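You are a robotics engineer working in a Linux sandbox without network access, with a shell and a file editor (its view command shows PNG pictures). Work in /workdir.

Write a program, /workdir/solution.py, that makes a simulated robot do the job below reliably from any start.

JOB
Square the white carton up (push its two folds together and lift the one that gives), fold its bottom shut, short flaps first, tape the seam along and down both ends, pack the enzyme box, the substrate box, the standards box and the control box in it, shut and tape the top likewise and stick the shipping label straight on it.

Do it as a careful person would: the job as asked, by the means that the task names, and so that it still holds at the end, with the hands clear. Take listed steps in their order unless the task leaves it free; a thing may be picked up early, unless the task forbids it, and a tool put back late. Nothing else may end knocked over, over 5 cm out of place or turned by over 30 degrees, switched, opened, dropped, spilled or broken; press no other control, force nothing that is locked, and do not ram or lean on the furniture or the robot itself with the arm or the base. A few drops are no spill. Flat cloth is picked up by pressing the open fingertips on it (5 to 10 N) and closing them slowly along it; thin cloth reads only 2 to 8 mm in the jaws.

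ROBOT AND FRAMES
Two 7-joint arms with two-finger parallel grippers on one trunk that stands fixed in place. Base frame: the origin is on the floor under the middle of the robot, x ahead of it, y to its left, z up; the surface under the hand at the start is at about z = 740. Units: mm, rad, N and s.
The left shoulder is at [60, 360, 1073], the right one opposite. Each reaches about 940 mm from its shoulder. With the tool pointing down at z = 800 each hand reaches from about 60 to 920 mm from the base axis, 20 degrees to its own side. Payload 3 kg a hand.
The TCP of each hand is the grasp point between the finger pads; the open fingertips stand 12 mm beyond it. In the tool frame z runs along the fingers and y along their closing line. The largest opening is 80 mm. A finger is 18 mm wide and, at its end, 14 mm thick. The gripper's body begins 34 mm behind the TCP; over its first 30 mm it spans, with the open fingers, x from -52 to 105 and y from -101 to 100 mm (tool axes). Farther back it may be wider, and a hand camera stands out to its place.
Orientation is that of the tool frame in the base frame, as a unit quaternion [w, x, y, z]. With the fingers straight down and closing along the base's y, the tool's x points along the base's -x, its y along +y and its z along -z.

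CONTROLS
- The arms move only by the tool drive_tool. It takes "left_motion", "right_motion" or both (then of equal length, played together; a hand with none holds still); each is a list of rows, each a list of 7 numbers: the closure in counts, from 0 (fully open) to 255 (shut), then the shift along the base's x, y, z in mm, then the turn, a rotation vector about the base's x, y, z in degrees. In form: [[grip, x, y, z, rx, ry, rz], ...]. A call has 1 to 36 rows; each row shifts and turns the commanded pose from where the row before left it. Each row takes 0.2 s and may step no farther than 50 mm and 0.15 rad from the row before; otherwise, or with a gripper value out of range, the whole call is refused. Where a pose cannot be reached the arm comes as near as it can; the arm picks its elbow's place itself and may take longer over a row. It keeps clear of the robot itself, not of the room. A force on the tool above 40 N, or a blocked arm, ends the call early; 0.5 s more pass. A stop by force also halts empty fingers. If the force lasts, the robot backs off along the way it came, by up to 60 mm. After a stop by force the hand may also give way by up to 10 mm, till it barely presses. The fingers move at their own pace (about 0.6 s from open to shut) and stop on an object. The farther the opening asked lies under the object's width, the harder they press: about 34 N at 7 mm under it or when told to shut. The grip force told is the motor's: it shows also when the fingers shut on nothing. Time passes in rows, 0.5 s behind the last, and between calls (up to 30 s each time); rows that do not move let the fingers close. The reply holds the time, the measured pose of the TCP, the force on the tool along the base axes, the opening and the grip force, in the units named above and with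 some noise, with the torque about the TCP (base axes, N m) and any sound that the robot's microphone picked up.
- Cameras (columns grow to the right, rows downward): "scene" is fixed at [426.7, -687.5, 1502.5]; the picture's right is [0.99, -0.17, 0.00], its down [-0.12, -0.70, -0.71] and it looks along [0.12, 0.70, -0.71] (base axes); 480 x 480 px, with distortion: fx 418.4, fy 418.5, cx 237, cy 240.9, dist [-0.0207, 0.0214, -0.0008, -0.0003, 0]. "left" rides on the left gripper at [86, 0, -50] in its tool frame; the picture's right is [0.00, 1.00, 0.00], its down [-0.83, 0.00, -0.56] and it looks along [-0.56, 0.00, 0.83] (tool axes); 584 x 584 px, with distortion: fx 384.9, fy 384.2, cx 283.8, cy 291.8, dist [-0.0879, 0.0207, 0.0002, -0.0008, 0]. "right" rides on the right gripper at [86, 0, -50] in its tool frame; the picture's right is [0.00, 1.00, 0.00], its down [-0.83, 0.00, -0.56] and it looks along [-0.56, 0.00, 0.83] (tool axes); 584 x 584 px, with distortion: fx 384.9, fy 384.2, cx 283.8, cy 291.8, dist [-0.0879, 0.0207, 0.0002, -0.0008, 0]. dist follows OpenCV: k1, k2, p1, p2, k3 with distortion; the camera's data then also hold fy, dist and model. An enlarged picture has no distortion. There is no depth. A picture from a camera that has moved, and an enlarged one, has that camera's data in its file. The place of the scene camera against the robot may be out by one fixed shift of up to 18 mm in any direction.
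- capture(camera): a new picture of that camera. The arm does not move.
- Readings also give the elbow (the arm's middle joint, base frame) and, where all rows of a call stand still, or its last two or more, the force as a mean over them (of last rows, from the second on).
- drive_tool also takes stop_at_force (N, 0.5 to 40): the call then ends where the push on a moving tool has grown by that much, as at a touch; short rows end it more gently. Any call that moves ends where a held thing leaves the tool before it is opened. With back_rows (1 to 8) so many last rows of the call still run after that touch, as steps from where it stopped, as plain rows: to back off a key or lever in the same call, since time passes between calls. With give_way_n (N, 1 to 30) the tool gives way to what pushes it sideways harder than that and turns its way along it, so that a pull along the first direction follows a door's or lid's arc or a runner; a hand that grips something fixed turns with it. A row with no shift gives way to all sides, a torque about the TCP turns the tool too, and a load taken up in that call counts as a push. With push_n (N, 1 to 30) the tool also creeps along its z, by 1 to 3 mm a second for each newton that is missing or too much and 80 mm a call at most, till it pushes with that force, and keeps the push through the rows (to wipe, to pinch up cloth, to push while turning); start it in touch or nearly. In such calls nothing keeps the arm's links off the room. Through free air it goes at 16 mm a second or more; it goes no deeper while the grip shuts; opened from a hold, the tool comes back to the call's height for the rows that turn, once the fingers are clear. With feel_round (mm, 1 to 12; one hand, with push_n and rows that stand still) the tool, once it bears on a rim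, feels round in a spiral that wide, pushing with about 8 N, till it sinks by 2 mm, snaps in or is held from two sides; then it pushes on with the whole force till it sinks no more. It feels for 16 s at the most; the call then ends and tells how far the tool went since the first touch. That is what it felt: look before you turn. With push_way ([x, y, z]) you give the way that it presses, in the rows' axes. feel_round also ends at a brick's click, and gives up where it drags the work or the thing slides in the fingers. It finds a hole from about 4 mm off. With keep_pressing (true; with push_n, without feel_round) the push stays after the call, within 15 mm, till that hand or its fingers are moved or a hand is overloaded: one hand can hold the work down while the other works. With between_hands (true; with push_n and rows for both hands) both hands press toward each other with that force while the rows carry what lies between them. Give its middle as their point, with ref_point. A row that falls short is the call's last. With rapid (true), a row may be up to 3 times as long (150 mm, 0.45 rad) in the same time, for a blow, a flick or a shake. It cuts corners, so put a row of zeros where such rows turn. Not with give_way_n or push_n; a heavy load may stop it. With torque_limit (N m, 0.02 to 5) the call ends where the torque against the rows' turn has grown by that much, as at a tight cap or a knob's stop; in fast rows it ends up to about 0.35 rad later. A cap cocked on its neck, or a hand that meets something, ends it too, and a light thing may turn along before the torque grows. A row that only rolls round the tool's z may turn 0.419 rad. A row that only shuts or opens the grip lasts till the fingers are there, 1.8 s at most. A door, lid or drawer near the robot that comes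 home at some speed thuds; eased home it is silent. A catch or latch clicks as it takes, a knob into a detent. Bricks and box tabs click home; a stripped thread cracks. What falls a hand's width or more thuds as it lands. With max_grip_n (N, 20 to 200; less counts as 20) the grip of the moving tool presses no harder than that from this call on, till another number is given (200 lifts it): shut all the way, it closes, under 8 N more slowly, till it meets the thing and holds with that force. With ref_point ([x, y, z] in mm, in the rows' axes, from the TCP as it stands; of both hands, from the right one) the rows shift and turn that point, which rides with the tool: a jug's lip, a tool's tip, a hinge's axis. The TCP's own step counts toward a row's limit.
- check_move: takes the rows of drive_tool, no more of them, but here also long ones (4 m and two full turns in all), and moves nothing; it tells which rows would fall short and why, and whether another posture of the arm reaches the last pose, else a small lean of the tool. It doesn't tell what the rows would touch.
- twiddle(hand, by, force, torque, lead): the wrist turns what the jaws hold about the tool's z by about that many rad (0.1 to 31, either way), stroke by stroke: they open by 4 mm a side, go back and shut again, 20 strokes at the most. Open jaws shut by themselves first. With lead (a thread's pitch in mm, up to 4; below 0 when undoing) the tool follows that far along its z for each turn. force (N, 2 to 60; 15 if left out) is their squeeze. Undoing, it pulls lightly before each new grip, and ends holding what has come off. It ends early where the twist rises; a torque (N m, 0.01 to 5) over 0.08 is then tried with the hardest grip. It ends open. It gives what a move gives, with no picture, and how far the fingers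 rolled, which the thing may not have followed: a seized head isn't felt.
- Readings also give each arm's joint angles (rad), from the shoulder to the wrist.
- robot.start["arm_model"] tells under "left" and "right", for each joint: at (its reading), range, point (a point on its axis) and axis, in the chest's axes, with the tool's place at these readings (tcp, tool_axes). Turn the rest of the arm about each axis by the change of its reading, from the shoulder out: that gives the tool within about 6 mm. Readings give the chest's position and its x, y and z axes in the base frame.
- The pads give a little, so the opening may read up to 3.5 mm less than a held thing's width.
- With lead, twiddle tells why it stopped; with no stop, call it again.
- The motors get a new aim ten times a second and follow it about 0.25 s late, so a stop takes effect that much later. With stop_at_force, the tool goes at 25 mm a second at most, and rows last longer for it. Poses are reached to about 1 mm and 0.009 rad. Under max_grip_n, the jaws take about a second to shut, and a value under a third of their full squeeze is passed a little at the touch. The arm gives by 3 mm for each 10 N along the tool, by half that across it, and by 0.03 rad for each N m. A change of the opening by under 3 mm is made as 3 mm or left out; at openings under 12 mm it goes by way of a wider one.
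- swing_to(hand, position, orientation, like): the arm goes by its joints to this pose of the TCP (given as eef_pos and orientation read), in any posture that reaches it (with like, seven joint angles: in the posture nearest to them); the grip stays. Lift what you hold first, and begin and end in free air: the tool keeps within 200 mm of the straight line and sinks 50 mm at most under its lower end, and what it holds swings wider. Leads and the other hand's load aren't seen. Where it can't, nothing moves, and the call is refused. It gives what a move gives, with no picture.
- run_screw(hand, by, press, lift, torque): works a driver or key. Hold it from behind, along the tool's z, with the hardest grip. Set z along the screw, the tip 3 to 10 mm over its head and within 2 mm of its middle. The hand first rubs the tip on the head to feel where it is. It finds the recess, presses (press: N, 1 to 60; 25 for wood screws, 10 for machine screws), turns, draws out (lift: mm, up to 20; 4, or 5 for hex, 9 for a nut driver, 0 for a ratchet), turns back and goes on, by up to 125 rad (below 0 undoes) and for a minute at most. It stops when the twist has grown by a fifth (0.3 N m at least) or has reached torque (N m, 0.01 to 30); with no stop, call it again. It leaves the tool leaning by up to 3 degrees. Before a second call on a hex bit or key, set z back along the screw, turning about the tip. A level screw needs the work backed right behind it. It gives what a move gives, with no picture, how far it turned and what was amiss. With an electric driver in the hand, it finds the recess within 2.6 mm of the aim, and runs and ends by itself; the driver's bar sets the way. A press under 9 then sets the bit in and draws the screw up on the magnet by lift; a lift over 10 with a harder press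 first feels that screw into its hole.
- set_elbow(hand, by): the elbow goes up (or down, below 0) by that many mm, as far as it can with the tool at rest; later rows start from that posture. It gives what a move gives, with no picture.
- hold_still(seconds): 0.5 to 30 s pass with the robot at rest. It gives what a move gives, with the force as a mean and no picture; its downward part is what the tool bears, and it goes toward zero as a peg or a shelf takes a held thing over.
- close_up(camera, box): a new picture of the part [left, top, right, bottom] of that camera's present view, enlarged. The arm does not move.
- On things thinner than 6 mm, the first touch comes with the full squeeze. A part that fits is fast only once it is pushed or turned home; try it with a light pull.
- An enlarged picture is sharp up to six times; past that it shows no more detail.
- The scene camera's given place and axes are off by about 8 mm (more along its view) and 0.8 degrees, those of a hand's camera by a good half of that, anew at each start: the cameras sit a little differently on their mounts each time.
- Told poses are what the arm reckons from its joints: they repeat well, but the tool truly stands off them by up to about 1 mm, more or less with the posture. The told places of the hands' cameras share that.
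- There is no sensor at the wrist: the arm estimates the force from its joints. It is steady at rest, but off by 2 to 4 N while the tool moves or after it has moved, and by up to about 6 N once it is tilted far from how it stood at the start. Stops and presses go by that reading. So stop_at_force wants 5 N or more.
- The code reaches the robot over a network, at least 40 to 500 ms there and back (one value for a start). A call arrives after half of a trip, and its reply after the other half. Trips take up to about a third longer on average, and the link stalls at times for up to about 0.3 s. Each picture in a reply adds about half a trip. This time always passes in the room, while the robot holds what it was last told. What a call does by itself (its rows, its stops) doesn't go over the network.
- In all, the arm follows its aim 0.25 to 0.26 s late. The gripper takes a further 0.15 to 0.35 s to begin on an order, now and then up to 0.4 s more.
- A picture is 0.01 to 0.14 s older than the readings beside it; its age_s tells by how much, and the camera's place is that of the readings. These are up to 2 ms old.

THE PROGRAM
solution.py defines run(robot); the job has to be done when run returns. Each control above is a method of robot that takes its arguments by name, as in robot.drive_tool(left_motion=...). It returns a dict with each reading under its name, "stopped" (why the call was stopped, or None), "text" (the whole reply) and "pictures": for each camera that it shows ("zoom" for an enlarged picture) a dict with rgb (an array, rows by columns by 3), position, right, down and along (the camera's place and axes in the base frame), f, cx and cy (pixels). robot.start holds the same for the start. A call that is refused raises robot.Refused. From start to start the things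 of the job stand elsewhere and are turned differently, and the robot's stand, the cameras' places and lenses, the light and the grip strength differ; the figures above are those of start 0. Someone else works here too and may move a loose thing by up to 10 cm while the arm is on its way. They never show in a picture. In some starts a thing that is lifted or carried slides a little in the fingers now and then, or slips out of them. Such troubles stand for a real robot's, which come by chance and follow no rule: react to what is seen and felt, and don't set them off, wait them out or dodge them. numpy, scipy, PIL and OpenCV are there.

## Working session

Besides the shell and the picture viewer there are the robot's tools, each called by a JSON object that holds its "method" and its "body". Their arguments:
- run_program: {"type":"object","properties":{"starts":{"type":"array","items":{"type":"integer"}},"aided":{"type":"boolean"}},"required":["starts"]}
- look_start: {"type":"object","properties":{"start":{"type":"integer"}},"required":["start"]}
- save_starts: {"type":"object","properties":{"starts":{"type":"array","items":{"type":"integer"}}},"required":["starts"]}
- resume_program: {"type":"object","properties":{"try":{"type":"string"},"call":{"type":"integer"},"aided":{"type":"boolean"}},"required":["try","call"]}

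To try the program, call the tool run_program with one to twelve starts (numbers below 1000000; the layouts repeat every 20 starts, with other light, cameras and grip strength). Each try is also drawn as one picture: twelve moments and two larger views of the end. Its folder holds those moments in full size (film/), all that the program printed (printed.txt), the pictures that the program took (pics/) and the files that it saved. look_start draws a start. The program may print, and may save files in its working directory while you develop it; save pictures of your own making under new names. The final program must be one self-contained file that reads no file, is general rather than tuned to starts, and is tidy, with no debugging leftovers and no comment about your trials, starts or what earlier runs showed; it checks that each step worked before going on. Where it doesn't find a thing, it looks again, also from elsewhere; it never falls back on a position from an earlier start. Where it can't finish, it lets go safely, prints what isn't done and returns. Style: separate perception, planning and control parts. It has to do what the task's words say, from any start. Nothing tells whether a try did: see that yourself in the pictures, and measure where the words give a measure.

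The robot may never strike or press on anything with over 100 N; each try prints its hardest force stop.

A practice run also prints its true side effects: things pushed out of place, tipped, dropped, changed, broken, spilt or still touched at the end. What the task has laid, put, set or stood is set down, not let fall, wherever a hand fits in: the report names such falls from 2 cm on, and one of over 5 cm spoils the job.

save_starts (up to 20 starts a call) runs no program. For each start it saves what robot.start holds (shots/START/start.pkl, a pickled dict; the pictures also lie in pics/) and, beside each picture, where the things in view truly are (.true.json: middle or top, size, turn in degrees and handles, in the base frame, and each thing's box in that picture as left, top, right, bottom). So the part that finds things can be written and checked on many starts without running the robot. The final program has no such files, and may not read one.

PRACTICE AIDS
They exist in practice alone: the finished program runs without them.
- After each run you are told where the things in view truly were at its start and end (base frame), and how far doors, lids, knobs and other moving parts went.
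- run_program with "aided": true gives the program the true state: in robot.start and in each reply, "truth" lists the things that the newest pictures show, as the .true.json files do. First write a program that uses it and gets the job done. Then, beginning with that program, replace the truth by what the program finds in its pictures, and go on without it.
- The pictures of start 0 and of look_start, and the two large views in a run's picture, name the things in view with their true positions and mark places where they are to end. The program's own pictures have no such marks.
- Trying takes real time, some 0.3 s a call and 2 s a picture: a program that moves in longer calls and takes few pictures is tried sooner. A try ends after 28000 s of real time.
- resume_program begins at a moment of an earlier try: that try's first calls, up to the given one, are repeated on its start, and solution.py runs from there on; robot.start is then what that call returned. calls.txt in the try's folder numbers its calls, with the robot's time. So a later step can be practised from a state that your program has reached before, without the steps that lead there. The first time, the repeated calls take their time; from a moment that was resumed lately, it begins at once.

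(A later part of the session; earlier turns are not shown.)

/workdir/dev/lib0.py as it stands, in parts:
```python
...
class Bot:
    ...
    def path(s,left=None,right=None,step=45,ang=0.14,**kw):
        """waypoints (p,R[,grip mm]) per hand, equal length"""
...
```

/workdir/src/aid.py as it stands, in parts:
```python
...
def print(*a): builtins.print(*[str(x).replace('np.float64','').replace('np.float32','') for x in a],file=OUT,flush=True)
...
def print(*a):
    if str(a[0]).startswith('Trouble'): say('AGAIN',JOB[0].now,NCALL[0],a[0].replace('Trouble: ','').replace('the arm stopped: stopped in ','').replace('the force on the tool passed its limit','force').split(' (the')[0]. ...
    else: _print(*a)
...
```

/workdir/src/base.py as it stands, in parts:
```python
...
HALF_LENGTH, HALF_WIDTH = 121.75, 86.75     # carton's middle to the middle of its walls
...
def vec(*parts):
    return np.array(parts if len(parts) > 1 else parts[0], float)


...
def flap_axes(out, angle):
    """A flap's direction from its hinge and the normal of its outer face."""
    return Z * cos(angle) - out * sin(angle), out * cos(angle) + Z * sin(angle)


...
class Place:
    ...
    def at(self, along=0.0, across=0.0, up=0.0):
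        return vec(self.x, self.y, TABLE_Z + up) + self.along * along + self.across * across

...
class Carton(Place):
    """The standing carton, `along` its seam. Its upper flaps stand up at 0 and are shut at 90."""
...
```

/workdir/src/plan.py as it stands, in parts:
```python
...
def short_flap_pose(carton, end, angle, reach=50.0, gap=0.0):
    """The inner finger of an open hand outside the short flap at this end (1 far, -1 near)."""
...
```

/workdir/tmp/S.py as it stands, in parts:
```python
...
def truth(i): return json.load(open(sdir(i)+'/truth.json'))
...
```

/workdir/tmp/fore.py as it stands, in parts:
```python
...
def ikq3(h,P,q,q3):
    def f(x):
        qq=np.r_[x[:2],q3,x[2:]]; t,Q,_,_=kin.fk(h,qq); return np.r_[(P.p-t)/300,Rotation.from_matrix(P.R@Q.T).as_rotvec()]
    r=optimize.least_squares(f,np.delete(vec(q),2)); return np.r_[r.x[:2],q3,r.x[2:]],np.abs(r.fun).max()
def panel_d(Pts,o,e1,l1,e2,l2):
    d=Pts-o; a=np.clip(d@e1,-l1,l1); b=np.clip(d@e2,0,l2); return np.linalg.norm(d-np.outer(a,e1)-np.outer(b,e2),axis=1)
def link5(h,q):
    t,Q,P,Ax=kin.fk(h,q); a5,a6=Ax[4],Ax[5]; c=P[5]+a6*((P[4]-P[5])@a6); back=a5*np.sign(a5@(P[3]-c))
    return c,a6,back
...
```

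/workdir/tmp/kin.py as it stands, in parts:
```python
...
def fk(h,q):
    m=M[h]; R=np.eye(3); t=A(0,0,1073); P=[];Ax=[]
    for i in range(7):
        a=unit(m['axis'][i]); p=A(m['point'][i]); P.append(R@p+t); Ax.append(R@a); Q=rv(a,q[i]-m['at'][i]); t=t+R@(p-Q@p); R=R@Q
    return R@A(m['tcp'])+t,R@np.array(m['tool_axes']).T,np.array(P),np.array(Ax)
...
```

{"method": "run_program", "body": {"starts": [21,22,25,26], "aided": true}}

```text
start 21: the program ran to its end; ended at 1086 s after 483 calls; force stops 1, the hardest at 40 N; side effects: none; picture: runs/073_start21/film.png
truly, at the start (base frame, mm): white carton middle [468.0, 221.0, 742.0], turned -98.0 degrees; enzyme box middle [671.0, 436.0, 758.0], turned 124.0 degrees; white carton inside top [424.0, 227.0, 828.0], turned -98.0 degrees; substrate box middle [463.0, 581.0, 759.0], turned 0.0 degrees; standards box middle [654.0, 558.0, 757.0], turned 118.0 degrees; control box middle [480.0, 407.0, 756.0], turned 175.0 degrees; shipping label middle [565.0, -347.0, 815.0], turned -78.0 degrees; white carton back wall middle [445.0, 52.0, 752.0], turned to 178.0 degrees (shut 90.0, open 0.0); white carton back top flap middle [538.0, 39.0, 752.0], turned to 0.0 degrees (shut 90.0, open 0.0); white carton back bottom flap middle [352.0, 65.0, 752.0], turned to 0.0 degrees (shut 90.0, open 0.0); white carton front top flap middle [561.0, 208.0, 742.0], turned to 0.0 degrees (shut 90.0, open 0.0); white carton left wall middle [473.0, 255.0, 749.0], turned to 2.0 degrees (shut 90.0, open 0.0); white carton left top flap middle [562.0, 243.0, 749.0], turned to 0.0 degrees (shut 90.0, open 0.0); blue tape gun middle [486.0, -157.0, 769.0], turned -5.0 degrees; white carton front bottom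 flap middle [375.0, 233.0, 742.0], turned to 0.0 degrees (shut 90.0, open 0.0); white carton left bottom flap middle [383.0, 268.0, 749.0], turned to 0.0 degrees (shut 90.0, open 0.0)
truly, at the end (base frame, mm): white carton middle [457.0, 245.0, 792.0], turned -1.0 degrees; enzyme box middle [397.0, 113.0, 765.0], turned 88.0 degrees; white carton inside top [455.0, 158.0, 748.0], turned -1.0 degrees; substrate box middle [389.0, 201.0, 766.0], turned 79.0 degrees; standards box middle [462.0, 133.0, 761.0], turned 88.0 degrees; control box middle [465.0, 207.0, 760.0], turned -92.0 degrees; shipping label middle [565.0, -347.0, 815.0], turned -78.0 degrees; white carton left top flap middle [378.0, 162.0, 851.0], turned to 74.5 degrees (shut 90.0, open 0.0); white carton right top flap middle [537.0, 155.0, 837.0], turned to 92.3 degrees (shut 90.0, open 0.0); white carton back top flap middle [458.0, 42.0, 874.0], turned to -43.8 degrees (shut 90.0, open 0.0); white carton left wall middle [336.0, 161.0, 792.0], turned to 87.7 degrees (shut 90.0, open 0.0); white carton front top flap middle [458.0, 275.0, 874.0], turned to -44.5 degrees (shut 90.0, open 0.0); white carton right wall middle [580.0, 155.0, 792.0], turned to 87.7 degrees (shut 90.0, open 0.0); white carton back wall middle [459.0, 71.0, 792.0], turned to 92.3 degrees (shut 90.0, open 0.0); white carton left bottom flap middle [379.0, 162.0, 745.0], turned to 89.8 degrees (shut 90.0, open 0.0); white carton right bottom flap middle [537.0, 155.0, 745.0], turned to 89.8 degrees (shut 90.0, open 0.0)
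truly, parts that move: white carton back wall turns from 90 (shut) to 0 (open) degrees: 178 at the start, 45 to 178 on the way, 92.3 at the end; white carton back top flap turns from 90 (shut) to 0 (open) degrees: 0 at the start, -86 to 1.5 on the way, -43.8 at the end; white carton back bottom flap turns from 90 (shut) to 0 (open) degrees: 0 at the start, -86.1 to 90.3 on the way, 90 at the end; white carton front top flap turns from 90 (shut) to 0 (open) degrees: 0 at the start, -87.4 to 1.6 on the way, -44.5 at the end; white carton left wall turns from 90 (shut) to 0 (open) degrees: 2 at the start, 2 to 135 on the way, 87.7 at the end; white carton left top flap turns from 90 (shut) to 0 (open) degrees: 0 at the start, -36 to 123.5 on the way, 74.5 at the end; white carton front bottom flap turns from 90 (shut) to 0 (open) degrees: 0 at the start, -86.4 to 90.3 on the way, 90.1 at the end; white carton left bottom flap turns from 90 (shut) to 0 (open) degrees: 0 at the start, 0 to 152.7 on the way, 89.8 at the end
AGAIN park 52 row 5 (left hand): the held thing left the tool
AGAIN enzyme 271 the enzyme box isn't in the fingers.
  off 368 substrate find_box {'y': 4.6}
AGAIN short2 448 swing_to was refused: it found no way there
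AGAIN short2 451 row 2 (right hand): force at 40 N
AGAIN short2 455 row 2 (left hand): the arm was blocked (arm near the other arm)
AGAIN short2 476 swing_to was refused: it found no way there
AGAIN short2 480 row 2 (left hand): the arm was blocked (hand on the other arm)
FAILED short2

start 22: the program ran to its end; ended at 501 s after 172 calls; force stops 0; side effects: none; picture: runs/073_start22/film.png
truly, at the start (base frame, mm): white carton middle [671.0, 225.0, 742.0], turned -87.0 degrees; enzyme box middle [654.0, 442.0, 758.0], turned 118.0 degrees; white carton inside top [626.0, 222.0, 828.0], turned -87.0 degrees; substrate box middle [657.0, 589.0, 759.0], turned 10.0 degrees; standards box middle [510.0, 508.0, 757.0], turned -178.0 degrees; control box middle [778.0, 455.0, 756.0], turned -38.0 degrees; shipping label middle [662.0, -316.0, 815.0], turned -112.0 degrees; white carton back bottom flap middle [587.0, 50.0, 752.0], turned to 0.0 degrees (shut 90.0, open 0.0); white carton right bottom flap middle [592.0, 15.0, 745.0], turned to -0.0 degrees (shut 90.0, open 0.0); white carton back wall middle [680.0, 55.0, 752.0], turned to 178.0 degrees (shut 90.0, open 0.0); blue tape gun middle [643.0, -131.0, 769.0], turned -3.0 degrees; white carton front bottom flap middle [577.0, 220.0, 742.0], turned to 0.0 degrees (shut 90.0, open 0.0); white carton left bottom flap middle [579.0, 255.0, 749.0], turned to 0.0 degrees (shut 90.0, open 0.0); white carton back top flap middle [774.0, 60.0, 752.0], turned to 0.0 degrees (shut 90.0, open 0.0); white carton right top flap middle [772.0, 25.0, 745.0], turned to -0.0 degrees (shut 90.0, open 0.0); white carton left wall middle [669.0, 260.0, 749.0], turned to 2.0 degrees (shut 90.0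, open 0.0)
truly, at the end (base frame, mm): white carton middle [595.0, 267.0, 876.0], turned 179.0 degrees; enzyme box middle [586.0, 646.0, 758.0], turned 100.0 degrees; white carton inside top [594.0, 180.0, 921.0], turned 179.0 degrees; standards box middle [502.0, 648.0, 757.0], turned -80.0 degrees; shipping label middle [662.0, -316.0, 815.0], turned -112.0 degrees; white carton right bottom flap middle [497.0, 181.0, 958.0], turned to 37.4 degrees (shut 90.0, open 0.0); white carton left bottom flap middle [688.0, 179.0, 957.0], turned to 38.4 degrees (shut 90.0, open 0.0); white carton left wall middle [715.0, 178.0, 876.0], turned to 89.0 degrees (shut 90.0, open 0.0); white carton right wall middle [471.0, 182.0, 876.0], turned to 89.0 degrees (shut 90.0, open 0.0); white carton back bottom flap middle [589.0, 63.0, 958.0], turned to -43.8 degrees (shut 90.0, open 0.0); white carton front bottom flap middle [596.0, 297.0, 958.0], turned to -44.6 degrees (shut 90.0, open 0.0); white carton back wall middle [590.0, 93.0, 876.0], turned to 91.0 degrees (shut 90.0, open 0.0); white carton left top flap middle [715.0, 178.0, 787.0], turned to -0.0 degrees (shut 90.0, open 0.0); white carton right top flap middle [471.0, 182.0, 787.0], turned to 0.0 degrees (shut 90.0, open 0.0); leaflet middle [965.0, 111.0, 873.0], turned -89.0 degrees; white carton front top flap middle [595.0, 266.0, 783.0], turned to 0.6 degrees (shut 90.0, open 0.0)
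truly, parts that move: white carton back bottom flap turns from 90 (shut) to 0 (open) degrees: 0 at the start, -84.5 to 0.2 on the way, -43.8 at the end; white carton right bottom flap turns from 90 (shut) to 0 (open) degrees: -0 at the start, -0 to 68.3 on the way, 37.4 at the end; white carton back wall turns from 90 (shut) to 0 (open) degrees: 178 at the start, 45.4 to 178 on the way, 91 at the end; white carton front bottom flap turns from 90 (shut) to 0 (open) degrees: 0 at the start, -85.8 to 0.2 on the way, -44.6 at the end; white carton left bottom flap turns from 90 (shut) to 0 (open) degrees: 0 at the start, 0 to 69.2 on the way, 38.4 at the end; white carton back top flap turns from 90 (shut) to 0 (open) degrees: 0 at the start, 0 to 0.8 on the way, 0.7 at the end; white carton right top flap turns from 90 (shut) to 0 (open) degrees: -0 at the start, -0 to -0 on the way, 0 at the end; white carton left wall turns from 90 (shut) to 0 (open) degrees: 2 at the start, 2 to 134.6 on the way, 89 at the end
AGAIN short1 120 row 15 (left hand): the arm was blocked (hand on something outside)
AGAIN short1 133 row 16 (left hand): the arm was blocked (hand on something outside)
AGAIN short1 146 row 16 (left hand): the arm was blocked (hand on something outside)
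AGAIN short1 159 row 16 (left hand): the arm was blocked (hand on something outside)
AGAIN short1 171 row 7 (left hand): the arm was blocked (arm near the other arm)
FAILED short1

start 25: the program ran to its end; ended at 1360 s after 566 calls; force stops 0; side effects: none; picture: runs/073_start25/film.png
truly, at the start (base frame, mm): white carton middle [469.0, 129.0, 742.0], turned -109.0 degrees; enzyme box middle [680.0, 248.0, 758.0], turned -166.0 degrees; white carton inside top [427.0, 143.0, 828.0], turned -109.0 degrees; substrate box middle [379.0, 399.0, 759.0], turned -33.0 degrees; standards box middle [643.0, -21.0, 757.0], turned 25.0 degrees; control box middle [550.0, 324.0, 756.0], turned 160.0 degrees; shipping label middle [451.0, -493.0, 815.0], turned -65.0 degrees; white carton back top flap middle [502.0, -62.0, 752.0], turned to 0.0 degrees (shut 90.0, open 0.0); white carton right top flap middle [487.0, -94.0, 745.0], turned to -0.0 degrees (shut 90.0, open 0.0); white carton back wall middle [414.0, -32.0, 752.0], turned to 178.0 degrees (shut 90.0, open 0.0); white carton right wall middle [402.0, -65.0, 745.0], turned to 2.0 degrees (shut 90.0, open 0.0); white carton back bottom flap middle [325.0, -1.0, 752.0], turned to 0.0 degrees (shut 90.0, open 0.0); white carton right bottom flap middle [317.0, -36.0, 745.0], turned to -0.0 degrees (shut 90.0, open 0.0); white carton left wall middle [480.0, 162.0, 749.0], turned to 2.0 degrees (shut 90.0, open 0.0); white carton front top flap middle [558.0, 98.0, 742.0], turned to 0.0 degrees (shut 90.0, open 0.0); white carton left bottom flap middle [395.0, 191.0, 749.0], turned to 0.0 degrees (shut 90.0, open 0.0)
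truly, at the end (base frame, mm): white carton middle [403.0, 76.0, 792.0], turned 78.0 degrees; shipping label middle [447.0, 78.0, 845.0], turned -14.0 degrees; label feeder middle [474.0, -482.0, 777.0], turned -65.0 degrees; blue tape gun middle [437.0, -294.0, 769.0], turned 8.0 degrees; white carton right top flap middle [507.0, 138.0, 839.0], turned to 90.5 degrees (shut 90.0, open 0.0); white carton right wall middle [515.0, 180.0, 792.0], turned to 87.8 degrees (shut 90.0, open 0.0); white carton front top flap middle [446.0, 67.0, 843.0], turned to 90.3 degrees (shut 90.0, open 0.0); white carton back top flap middle [532.0, 55.0, 843.0], turned to 90.1 degrees (shut 90.0, open 0.0)
truly, parts that move: white carton back top flap turns from 90 (shut) to 0 (open) degrees: 0 at the start, -86.2 to 90.3 on the way, 90.1 at the end; white carton right top flap turns from 90 (shut) to 0 (open) degrees: -0 at the start, -0.4 to 151 on the way, 90.5 at the end; white carton back wall turns from 90 (shut) to 0 (open) degrees: 178 at the start, 45 to 178 on the way, 92.2 at the end; white carton right wall turns from 90 (shut) to 0 (open) degrees: 2 at the start, 2 to 135 on the way, 87.8 at the end; white carton back bottom flap turns from 90 (shut) to 0 (open) degrees: 0 at the start, -86 to 90.3 on the way, 90 at the end; white carton right bottom flap turns from 90 (shut) to 0 (open) degrees: -0 at the start, -0 to 150.8 on the way, 89.7 at the end; white carton left wall turns from 90 (shut) to 0 (open) degrees: 2 at the start, 2 to 135 on the way, 87.8 at the end; white carton front top flap turns from 90 (shut) to 0 (open) degrees: 0 at the start, -86.1 to 90.3 on the way, 90.3 at the end
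AGAIN substrate 290 row 5 (left hand): the held thing left the tool
  off 311 substrate find_box {'y': 15.2, 'yaw': 5.6, 'h': 12.0}
  off 315 substrate find_box {'y': -4.0}
label [  9.   44.2 105. ] -1.5 [844.0, 845.0]

start 26: the program ran to its end; ended at 1187 s after 497 calls; force stops 5, the hardest at 47 N; side effects: kit carton back top is still touched; kit carton front top is still touched; picture: runs/073_start26/film.png
truly, at the start (base frame, mm): white carton middle [500.0, 198.0, 742.0], turned -77.0 degrees; enzyme box middle [595.0, 534.0, 758.0], turned 47.0 degrees; white carton inside top [456.0, 188.0, 828.0], turned -77.0 degrees; substrate box middle [492.0, 524.0, 759.0], turned -122.0 degrees; standards box middle [395.0, 387.0, 757.0], turned 135.0 degrees; control box middle [741.0, 443.0, 756.0], turned -145.0 degrees; shipping label middle [635.0, -341.0, 815.0], turned -66.0 degrees; white carton back wall middle [539.0, 33.0, 752.0], turned to 178.0 degrees (shut 90.0, open 0.0); white carton back top flap middle [630.0, 54.0, 752.0], turned to 0.0 degrees (shut 90.0, open 0.0); white carton back bottom flap middle [448.0, 11.0, 752.0], turned to 0.0 degrees (shut 90.0, open 0.0); blue tape gun middle [540.0, -142.0, 769.0], turned -6.0 degrees; white carton front top flap middle [591.0, 220.0, 742.0], turned to 0.0 degrees (shut 90.0, open 0.0); white carton front bottom flap middle [409.0, 176.0, 742.0], turned to 0.0 degrees (shut 90.0, open 0.0); white carton left wall middle [492.0, 232.0, 749.0], turned to 2.0 degrees (shut 90.0, open 0.0); white carton left top flap middle [579.0, 253.0, 749.0], turned to 0.0 degrees (shut 90.0, open 0.0); white carton left bottom flap middle [404.0, 211.0, 749.0], turned to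 0.0 degrees (shut 90.0, open 0.0)
truly, at the end (base frame, mm): white carton middle [501.0, 260.0, 792.0], turned -1.0 degrees; shipping label middle [635.0, -341.0, 815.0], turned -66.0 degrees; white carton left top flap middle [423.0, 176.0, 839.0], turned to 89.6 degrees (shut 90.0, open 0.0); white carton front top flap middle [500.0, 217.0, 846.0], turned to 85.9 degrees (shut 90.0, open 0.0); white carton left wall middle [380.0, 176.0, 792.0], turned to 88.4 degrees (shut 90.0, open 0.0); white carton back top flap middle [503.0, 130.0, 846.0], turned to 86.0 degrees (shut 90.0, open 0.0); white carton back wall middle [502.0, 87.0, 792.0], turned to 91.6 degrees (shut 90.0, open 0.0); white carton right top flap middle [580.0, 171.0, 839.0], turned to 90.4 degrees (shut 90.0, open 0.0); white carton right wall middle [623.0, 171.0, 792.0], turned to 88.4 degrees (shut 90.0, open 0.0); blue tape gun middle [541.0, -143.0, 769.0], turned -7.0 degrees; leaflet middle [863.0, 109.0, 873.0], turned -100.0 degrees
truly, parts that move: white carton back wall turns from 90 (shut) to 0 (open) degrees: 178 at the start, 45 to 178 on the way, 91.6 at the end; white carton back top flap turns from 90 (shut) to 0 (open) degrees: 0 at the start, -85.4 to 90.3 on the way, 86 at the end; white carton back bottom flap turns from 90 (shut) to 0 (open) degrees: 0 at the start, -86.7 to 90.3 on the way, 90 at the end; white carton front top flap turns from 90 (shut) to 0 (open) degrees: 0 at the start, -86.8 to 90.3 on the way, 85.9 at the end; white carton front bottom flap turns from 90 (shut) to 0 (open) degrees: 0 at the start, -86.8 to 90.3 on the way, 90 at the end; white carton left wall turns from 90 (shut) to 0 (open) degrees: 2 at the start, 2 to 135 on the way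, 88.4 at the end; white carton left top flap turns from 90 (shut) to 0 (open) degrees: 0 at the start, -35.7 to 120.5 on the way, 89.6 at the end; white carton left bottom flap turns from 90 (shut) to 0 (open) degrees: 0 at the start, 0 to 151.8 on the way, 89.8 at the end
AGAIN tape1 158 row 6 (right hand): the held thing left the tool
  off 411 short2 find_carton {'left': 43.3}
AGAIN long2 415 the right hand fell 31 mm short.
AGAIN tape2 452 row 2 (left hand): force at 40 N
AGAIN tape2 463 row 29 (left hand): force at 40 N
AGAIN tape2 474 row 29 (left hand): force at 43 N
AGAIN tape2 485 row 29 (left hand): force at 47 N
AGAIN tape2 496 row 29 (left hand): force at 47 N
FAILED tape2
```

```bash
cd /workdir; echo == 21; sed -n '/^short2/,$p' runs/073_start21/log.txt | grep -v AGAIN | head -9 | cut -c1-165;  echo == 22; sed -n '/^open1/,$p' runs/073_start22/log.txt | grep -v AGAIN| head -7 | cut -c1-165; tail -5 runs/073_start22/log.txt | cut -c1-165; echo == 26; sed -n '/^short2/,$p' runs/073_start26/log.txt | grep -v AGAIN| head -19 | cut -c1-165; grep -h " above " runs/073*/log.txt | sed 's/ r\[.*//; s/.*q/q/' | tr '\n' ' '; grep -c swing runs/07[13]*/log.txt
```

```text
== 21
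short2 437 1000.0
  442 short l[-5  1  1]w80.0q1.0,0.6,-0.6,2.1,0.4,0.6,-1.4 r[2 2 3]w80.0q0.5,0.6,0.6,1.9,-0.6,0.9,-0.1 
  short 444 right 206 [0.43, 0.48, 0.71, 1.94, -0.43, 1.01, -0.18]
  short 445 right 144 [0.42, 0.45, 0.72, 1.93, -0.41, 1.04, -0.19]
  short 446 right 352 [1.53, 0.35, -0.51, 1.97, 0.12, 0.96, -0.62]
  swing 449 left [1.7, 0.6, -1.4, 2.2, 0.5, 1.0, -1.6]
  448  l[14  1  2]w79.4q1.7,0.6,-1.4,2.2,0.5,1.0,-1.6 r[-12   0   0]w79.8q1.5,0.3,-0.5,2.0,0.1,1.0,-0.6 
  STOP 451 stopped in row 2 (right hand): the force on the tool passed its limit at 40 N (the reading [558. 162. 978.] [360. 147. 955.]
  short 451 right 125 [1.53, 0.34, -0.51, 1.97, 0.1, 0.96, -0.61]
== 22
open1 107 307.6
  110 spread l[ 0 -1  5]w59.5q0.0,0.1,-0.0,2.3,0.2,0.8,-1.7 r[0 4 6]w60.2q0.2,0.5,0.5,1.8,-0.1,0.8,-0.9 
  115 carton  591.4 180.6 -0.2 187.0 -43.8 -41.8 1.6 -0.3 -0.1  s0.72  
short1 116 329.1
  STOP 120 stopped in row 15 (left hand): the arm was blocked (hand on something outside); the comman [710. 188. 967.] [472. 175. 968.]
  120  l[1 0 1]w79.4q-0.6,1.3,1.6,1.5,-1.4,1.7,-0.7 r[-2  1  4]w79.7q0.5,0.6,0.6,1.5,-0.5,1.2,-0.4 
  swing 125 left [-1.7, 1.4, 2.1, 2.3, -1.1, 1.8, 0.7]
  169 carton  592.3 179.7 -0.8 187.0 -42.6 -41.7 37.4 39.4 -0.8  s0.74  
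  STOP 171 stopped in row 7 (left hand): the arm was blocked (arm near the other arm); the commanded  [ 785.  195. 1060.] [ 400.  164. 1060.]
AGAIN short1 171 row 7 (left hand): the arm was blocked (arm near the other arm)
  171  l[-2  3 -1]w79.7q-0.0,0.8,0.5,1.0,-0.5,1.5,-1.2 r[ 0 -1  2]w80.0q0.5,0.4,0.6,1.6,-0.3,1.3,-0.4 
FAILED short1
== 26
short2 400 947.3
  405 short l[-4  1  0]w79.9q0.7,0.6,-0.4,1.9,0.1,0.7,-1.3 r[3 0 3]w79.9q0.6,0.7,0.4,1.8,-0.4,0.9,-0.2 
  short 407 right 207 [0.6, 0.51, 0.48, 1.8, -0.34, 1.04, -0.3]
  short 408 right 149 [0.6, 0.5, 0.49, 1.79, -0.33, 1.06, -0.3]
  short 409 right 323 [1.65, 0.51, -0.72, 1.83, 0.3, 1.02, -0.8]
  411 carton  500.9 172.5 -0.8 102.8 -1.1 -42.0 72.2 90.3 1.5  s0.65  {'left': 43.3}
  off 411 short2 find_carton {'left': 43.3}
long2 412 979.4
  short 413 right 31 [1.65, 0.51, -0.72, 1.83, 0.3, 1.02, -0.8]
  short 415 right 31 [1.65, 0.51, -0.72, 1.83, 0.3, 1.02, -0.8]
  415  l[20  0  3]w79.9q1.4,0.5,-1.1,2.0,0.4,1.0,-1.5 r[-20   0   1]w50.2q1.6,0.5,-0.7,1.8,0.3,1.0,-0.8 
  short 418 right 108 [2.05, 0.9, -1.32, 1.78, 0.81, 1.27, -1.1]
  short 419 left 298 [1.42, 0.41, -1.14, 2.03, 0.32, 1.0, -1.43]
  short 419 right 603 [2.06, 0.89, -1.32, 1.78, 0.81, 1.27, -1.1]
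  swing 420 left [1.4, 0.4, -1.1, 2.0, 0.3, 1.0, -1.4]
  swing 421 right [2.0, 0.9, -1.3, 1.8, 0.8, 1.3, -1.1]
  425 carton  500.3 172.6 -0.8 102.8 -42.2 -41.3 71.6 90.5 1.6  s0.78  
  428 rim l[ 0 -1  5]w79.9q0.2,-0.5,-0.2,2.5,0.0,1.1,-1.3 r[-1 -6 14]w50.2q0.6,0.5,0.4,2.0,-0.3,0.7,-0.4 
  439 long l[ 0 -1 26]w70.0q0.8,0.1,-0.6,2.7,1.2,0.7,-2.4 r[-2  1 14]w70.0q0.7,0.5,0.2,2.1,1.3,0.3,-1.9 
q0.4,0.1,0.2,2.2,-0.2,1.4,-1.1 q0.5,-0.1,0.1,2.4,-0.3,1.0,-0.8 q0.9,0.1,-0.3,2.2,-0.3,1.5,-1.1 q1.0,-0.0,-0.4,2.3,-0.6,1.2,-0.7 q0.4,-0.1,0.2,2.4,-0.4,1.1,-0.8 q0.5,-0.0,0.1,2.3,-0.5,1.2,-0.7 q0.3,0.3,0.4,1.9,-0.2,1.5,-0.9 q0.4,0.2,0.3,2.1,-0.4,1.1,-0.7 q1.0,0.3,-0.3,1.9,-0.2,1.6,-1.1 q1.2,0.2,-0.5,2.1,-0.4,1.3,-0.8 q0.4,0.1,0.3,2.1,-0.4,1.2,-0.7 q0.6,0.2,0.1,2.1,-0.5,1.3,-0.7 q-0.2,0.2,0.7,2.0,-0.3,1.5,-1.0 q-0.1,0.0,0.6,2.3,-0.4,1.0,-0.9 q0.2,0.2,0.4,2.1,-0.4,1.6,-1.0 q0.2,0.1,0.3,2.2,-0.6,1.2,-0.8 q0.5,0.0,0.0,2.3,-0.4,1.1,-0.9 q1.0,0.1,-0.5,2.3,-0.5,1.2,-0.8 runs/071_start20/log.txt:6
runs/071_start21/log.txt:12
runs/071_start22/log.txt:1
runs/071_start24/log.txt:7
runs/071_start25/log.txt:1
runs/071_start26/log.txt:3
runs/073_start21/log.txt:16
runs/073_start22/log.txt:5
runs/073_start25/log.txt:7
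runs/073_start26/log.txt:9
```

```bash
cd /workdir && cat v; ls runs/073_start22/pics | grep -v json | tail -22 | tr '\n' ' '; R=073_start22 F='scene' N=5 ./v 3 480
```

```text
#!/bin/bash
# v [cols size] : montage of the last run's pictures (regex filter in $F, run dir in $R)
cd /workdir/runs; d=${R:-$(ls -d * | sort -n | tail -1)}; cd $d*/pics
python3 /workdir/tmp/mont.py /workdir/tmp/m1.jpg ${1:-4} ${2:-400} $(ls *.png | grep -v ^000 | grep -E "${F:-.}" | sort -n | tail -${N:-24})
081_right.png 093_left.png 095_right.png 118_left.png 120_right.png 135_left.png 136_right.png 146_left.png 147_right.png 154_scene.png 162_left.png 163_right.png 168_scene.png 176_left.png 177_right.png 182_scene.png 189_left.png 190_right.png 196_scene.png 205_left.png 206_right.png 209_scene.png 
```

View /workdir/tmp/m1.jpg

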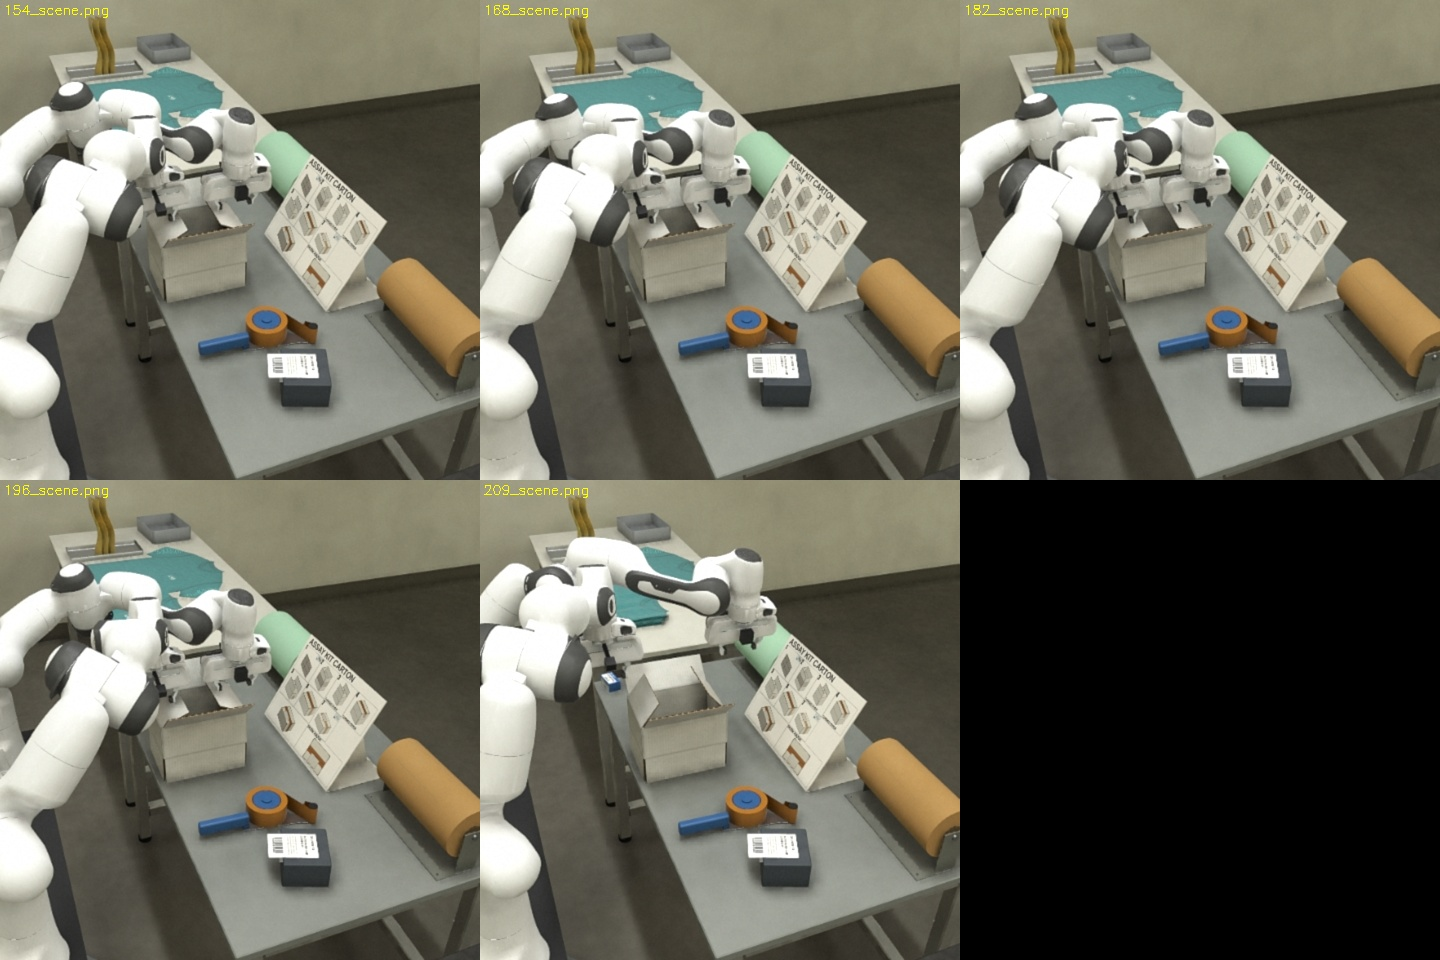

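```bash
cd /workdir
cat > tmp/armc.py <<'EOF'
import sys; sys.path.insert(0,'/workdir/tmp')
from fore import *
def balls(h,q):
    t,Q,P,Ax=kin.fk(h,q); w,a6,back=link5(h,q); B=[]
    for s in np.linspace(0,1,6): B.append((*(P[1]+(P[3]-P[1])*s),60))
    for s in np.linspace(0,1,9): B.append((*(P[3]+(w-P[3])*s),55))
    for o,b,r in((45,0,50),(85,0,50),(85,50,40),(75,100,35)): B.append((*(w-a6*o+back*b),r))
    for z in(130,170,210,250): B.append((*(t-Q[:,2]*z),46))
    return vec(B)
def aa(ql,qr):
    a,b=balls('left',ql),balls('right',qr); return (np.linalg.norm(a[:,None,:3]-b[None,:,:3],axis=2)-a[:,None,3]-b[None,:,3]).min()
def fl(h,c,q,side):
    b=balls(h,q); return (panel_d(b[:,:3],c.at(0,side*HALF_WIDTH,c.rim),c.along,120,flap_axes(side*c.across,-43)[0],85.5)-b[:,3]).min()
if __name__=='__main__':
  print('21 short',aa((1.0,0.6,-0.6,2.1,0.4,0.6,-1.4),(0.5,0.6,0.6,1.9,-0.6,0.9,-0.1)),'22 blocked',aa((0,0.8,0.5,1.0,-0.5,1.5,-1.2),(0.5,0.4,0.6,1.6,-0.3,1.3,-0.4)),'22 flap',fl('left',Carton(591,181,0,187),(-0.6,1.3,1.6,1.5,-1.4,1.7,-0.7),1),aa((-0.6,1.3,1.6,1.5,-1.4,1.7,-0.7),(0.5,0.6,0.6,1.5,-0.5,1.2,-0.4)),'3 ok',aa((-0.3,1.0,1.0,1.5,-1.0,1.3,-0.6),(0,0.4,1.0,2.2,-0.5,0.9,-0.3)))
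  Q3=(-.4,0,.4,.8,1.2)
  for rim in(187,103):
   for cx in(460,590):
    for cy in(0,60,100,180):
      c=Carton(cx,cy,0,rim); o=[]
      for q3 in Q3:
        m=[];f=[]
        for a in((0,110,10),(0,50,2),(70,),(110,),(150,)):
            ql,_=ikq3('left',short_flap_pose(c,1,*a),(.4-q3*.7,.7,0,1.6,-q3,1.2,-.9),q3); qr,_=ikq3('right',short_flap_pose(c,-1,*a),(.4,.4,0,2,-.4,1,-.3),.6)
            m.append(aa(ql,qr)); f.append(fl('left',c,ql,1))
        o.append(f'{min(m):4.0f}/{min(f):3.0f}')
      print(rim,cx,cy,*o)
EOF
python3 tmp/armc.py; python3 - <<'EOF'
import json,glob
for i in range(20):
    t=json.load(open(glob.glob(f'/workdir/runs/03[012]_start{i}/truth.json')[0]))
    f=lambda n:(*[int(v) for v in t[n]['centre'][:2]],int(t[n]['yaw'])) if n in t else None
    print(i,'gun',f('blue tape gun'),'feeder',f('label feeder'),'leaflet',f('leaflet'))
EOF
grep -h " short l" runs/07[013]*/log.txt | sed 's/[lr]\[[^]]*\]w....//g'
```

```text
21 short -62.034375990910796 22 blocked -4.259233275140744 22 flap 135.10405976546397 6.248379203939592 3 ok 84.33127281937249
187 460 0  -27/ 97  -27/ 97  -17/ 97    1/ 97   20/ 93
187 460 60  -26/ 97  -24/ 97  -23/ 97  -12/ 97    9/ 97
187 460 100  -34/ 97  -24/ 97  -23/ 97  -19/ 97    2/ 97
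187 460 180  -54/ 97  -44/ 97  -38/ 97  -31/ 97  -20/ 97
187 590 0  -48/ 97  -40/ 97  -37/ 97  -18/ 92   -3/ 79
187 590 60  -64/ 97  -38/ 97  -38/ 97  -26/ 97   -5/ 87
187 590 100  -73/ 97  -49/ 97  -36/ 97  -31/ 97   -7/ 90
187 590 180  -84/ 97  -68/ 97  -47/ 97  -37/ 97  -23/ 97
103 460 0  -29/ 97  -15/ 97   -2/ 97   11/ 97   27/ 95
103 460 60  -44/ 97  -30/ 97  -13/ 97    5/ 97   24/ 97
103 460 100  -52/ 97  -39/ 97  -23/ 97   -1/ 97   19/ 97
103 460 180  -61/ 97  -52/ 97  -40/ 97  -24/ 97   -1/ 97
103 590 0  -49/ 97  -32/ 97  -29/ 97  -11/ 97    1/ 91
103 590 60  -60/ 97  -32/ 97  -29/ 97  -16/ 97    0/ 95
103 590 100  -65/ 97  -39/ 97  -28/ 97  -20/ 97   -1/ 97
103 590 180  -75/ 97  -50/ 97  -29/ 97  -27/ 97  -10/ 97
0 gun (679, -194, 1) feeder (589, -393, -67) leaflet None
1 gun (486, -157, -5) feeder (590, -341, -78) leaflet (820, 100, -102)
2 gun (643, -131, -3) feeder (686, -325, -112) leaflet None
3 gun (567, -292, 1) feeder (431, -495, -89) leaflet None
4 gun (590, -286, 7) feeder (711, -493, -112) leaflet None
5 gun (436, -294, 8) feeder (475, -482, -65) leaflet (838, -44, -88)
6 gun (540, -142, -6) feeder (659, -330, -66) leaflet (863, 109, -100)
7 gun (482, -205, 6) feeder (459, -418, -112) leaflet (809, 53, -91)
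8 gun (612, -184, -6) feeder (696, -354, -88) leaflet None
9 gun (655, -243, 6) feeder (775, -439, -99) leaflet (1004, -15, -91)
10 gun (606, -280, -8) feeder (685, -445, -92) leaflet None
11 gun (554, -256, -1) feeder (544, -412, -84) leaflet None
12 gun (664, -334, 0) feeder (606, -508, -72) leaflet (885, -17, -89)
13 gun (568, -162, -8) feeder (549, -329, -88) leaflet (887, 128, -87)
14 gun (558, -215, 0) feeder (601, -370, -90) leaflet None
15 gun (509, -315, 0) feeder (551, -470, -90) leaflet None
16 gun (610, -289, 1) feeder (437, -504, -124) leaflet (893, -69, -94)
17 gun (622, -318, -3) feeder (553, -496, -91) leaflet None
18 gun (575, -188, -15) feeder (540, -395, -64) leaflet None
19 gun (557, -201, 3) feeder (539, -393, -129) leaflet None
  126 short q-0.3,1.0,1.0,1.5,-1.0,1.3,-0.6 q-0.0,0.4,1.0,2.2,-0.5,0.9,-0.3 
  373 short q-0.2,0.9,0.8,1.6,-0.9,1.1,-0.6 q-1.2,-0.8,2.1,2.1,0.8,0.9,-1.2 
  131 short q-0.5,0.9,1.1,1.7,-1.0,1.3,-0.6 q0.3,0.5,0.8,2.0,-0.5,1.0,-0.2 
  350 short q-0.4,1.0,0.9,1.7,-1.0,1.1,-0.6 q0.4,0.6,0.6,1.9,-0.6,0.9,-0.2 
  119 short q-0.7,0.8,1.2,2.0,-0.9,1.1,-0.6 q0.3,0.5,0.9,2.0,-0.6,1.0,-0.1 
  117 short q-0.3,0.9,1.0,1.6,-0.9,1.2,-0.6 q0.3,0.3,0.6,2.2,-0.3,0.8,-0.4 
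  335 short q-0.2,1.0,0.8,1.6,-0.9,1.1,-0.6 q-1.2,-0.8,2.2,2.1,0.8,0.8,-1.1 
  140 short q-0.7,0.8,1.2,2.0,-1.0,1.1,-0.6 q0.2,0.6,1.0,2.0,-0.6,1.0,-0.0 
  442 short q1.0,0.6,-0.6,2.1,0.4,0.6,-1.4 q0.5,0.6,0.6,1.9,-0.6,0.9,-0.1 
  470 short q1.0,0.6,-0.6,2.1,0.3,0.6,-1.4 q0.5,0.6,0.6,2.0,-0.6,0.8,-0.1 
  119 short q-0.2,0.7,0.9,1.7,-0.8,1.1,-0.6 q-1.0,-0.4,2.0,2.3,0.4,0.8,-0.9 
  420 short q-0.1,0.8,0.7,1.8,-0.8,0.9,-0.6 q0.6,0.4,0.4,2.2,-0.4,0.7,-0.3 
  124 short q-0.7,1.0,1.3,1.8,-1.1,1.3,-0.6 q0.4,0.6,0.8,1.9,-0.5,1.0,-0.2 
  405 short q0.7,0.6,-0.4,1.9,0.1,0.7,-1.3 q0.6,0.7,0.4,1.8,-0.4,0.9,-0.2 
```

```bash
cd /workdir
sed -n '/^tape2/,$p' runs/073_start26/log.txt | grep -v AGAIN| head -12 | cut -c1-175; grep -h " down (" runs/073*/log.txt | sed 's/ r\[.*//; s/.*q/q/' | tr '\n' ' '; sed -n 446,453p runs/073_start26/calls.txt; grep -h " raised " runs/07[013]*/log.txt | sed 's/ r\[.*//'; R=073_start26 F='scene' N=5 ./v 3 400
```

```text
tape2 446 1064.2
  450 carton  501.5 173.6 -1.4 102.8 90.0 90.0 71.6 90.5 1.7  s0.65  
  STOP 452 stopped in row 2 (left hand): the force on the tool passed its limit at 40 N (the readings [427. 172. 860.] [ 628.   -3. 1114.]
  452  l[1 2 9]w44.2q-0.4,0.1,0.7,2.8,-0.9,0.2,1.2 r[ 0 -3  2]w79.9q0.4,0.4,0.1,1.4,0.1,1.3,-1.7 
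  461 carton  500.1 173.5 -1.0 102.8 52.1 51.5 71.6 90.5 1.8  s0.63  
  STOP 463 stopped in row 29 (left hand): the force on the tool passed its limit at 40 N (the reading [427. 174. 859.] [ 633.    6. 1112.]
  463  l[2 0 9]w43.9q-0.5,0.1,0.9,2.7,-1.0,0.2,1.3 r[0 0 0]w79.9q0.2,0.4,0.4,1.4,-0.0,1.4,-1.7 
  472 carton  499.5 173.9 -1.0 102.8 52.1 51.4 71.6 90.5 1.7  s0.64  
  STOP 474 stopped in row 29 (left hand): the force on the tool passed its limit at 43 N (the reading [427. 174. 860.] [ 633.    7. 1114.]
  474  l[ 3 -1  8]w43.9q-0.7,0.1,1.1,2.7,-1.0,0.2,1.3 r[0 0 0]w79.9q0.1,0.5,0.5,1.4,-0.1,1.4,-1.6 
  483 carton  499.5 174.4 -1.1 102.8 51.9 51.4 71.6 90.5 1.9  s0.64  
  STOP 485 stopped in row 29 (left hand): the force on the tool passed its limit at 47 N (the reading [427. 175. 860.] [ 633.    6. 1112.]
q0.4,0.5,0.1,2.2,-0.2,1.0,-1.0 q0.9,0.5,-0.3,2.2,-0.2,1.1,-1.0 q0.4,0.4,0.1,2.4,-0.7,0.6,-0.5 q0.6,0.5,-0.0,2.3,-0.7,0.8,-0.4 q0.3,0.7,0.4,1.9,-0.3,1.2,-0.8 q0.9,0.7,-0.2,1.9,-0.1,1.2,-1.0 q0.4,0.6,0.2,2.1,-0.6,0.8,-0.5 q0.7,0.6,0.0,2.1,-0.6,1.0,-0.5 q-0.1,0.6,0.5,2.1,-0.5,1.1,-0.8 q0.2,0.6,0.3,2.1,-0.5,1.2,-0.9 q0.5,0.5,-0.1,2.3,-0.6,0.6,-0.7 q1.0,0.6,-0.5,2.3,-0.4,0.7,-0.7 446 1064.2 s hold_still
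447 1067.2 s drive_tool
448 1073.6 s drive_tool
449 1075.2 s drive_tool
450 1075.3 s capture
451 1076.5 s drive_tool
452 1077.5 s drive_tool
453 1077.6 s capture
  185 raised l[ 1  0 18]w44.2q0.5,-0.0,0.1,2.5,-0.4,0.4,0.9
  419 raised l[-1  1 17]w44.2q0.5,0.2,0.1,2.5,-0.7,0.2,1.2
  163 raised l[-2  0 16]w42.1q0.5,-0.1,0.1,2.6,-0.3,0.4,0.8
  391 raised l[-2  2 20]w44.9q0.5,0.1,0.0,2.6,-0.7,0.2,1.2
  151 raised l[-1  1 19]w43.1q0.5,-0.3,0.1,2.9,-0.3,0.4,0.8
  149 raised l[ 0  0 16]w42.1q0.5,-0.0,0.2,2.5,-0.4,0.4,1.0
  376 raised l[ 0  0 17]w45.0q0.6,0.2,0.0,2.5,-0.7,0.2,1.2
  172 raised l[-1  2 22]w42.2q0.5,-0.3,0.1,2.9,-0.3,0.4,0.8
  152 raised l[-3  1 19]w42.9q0.4,-0.1,0.3,2.6,-0.4,0.4,1.0
  461 raised l[ 0  3 21]w42.9q0.7,0.1,-0.1,2.6,-0.7,0.2,1.3
  179 raised l[ 2 -2 17]w43.6q0.3,-0.2,0.2,2.8,-0.2,0.4,0.7
```

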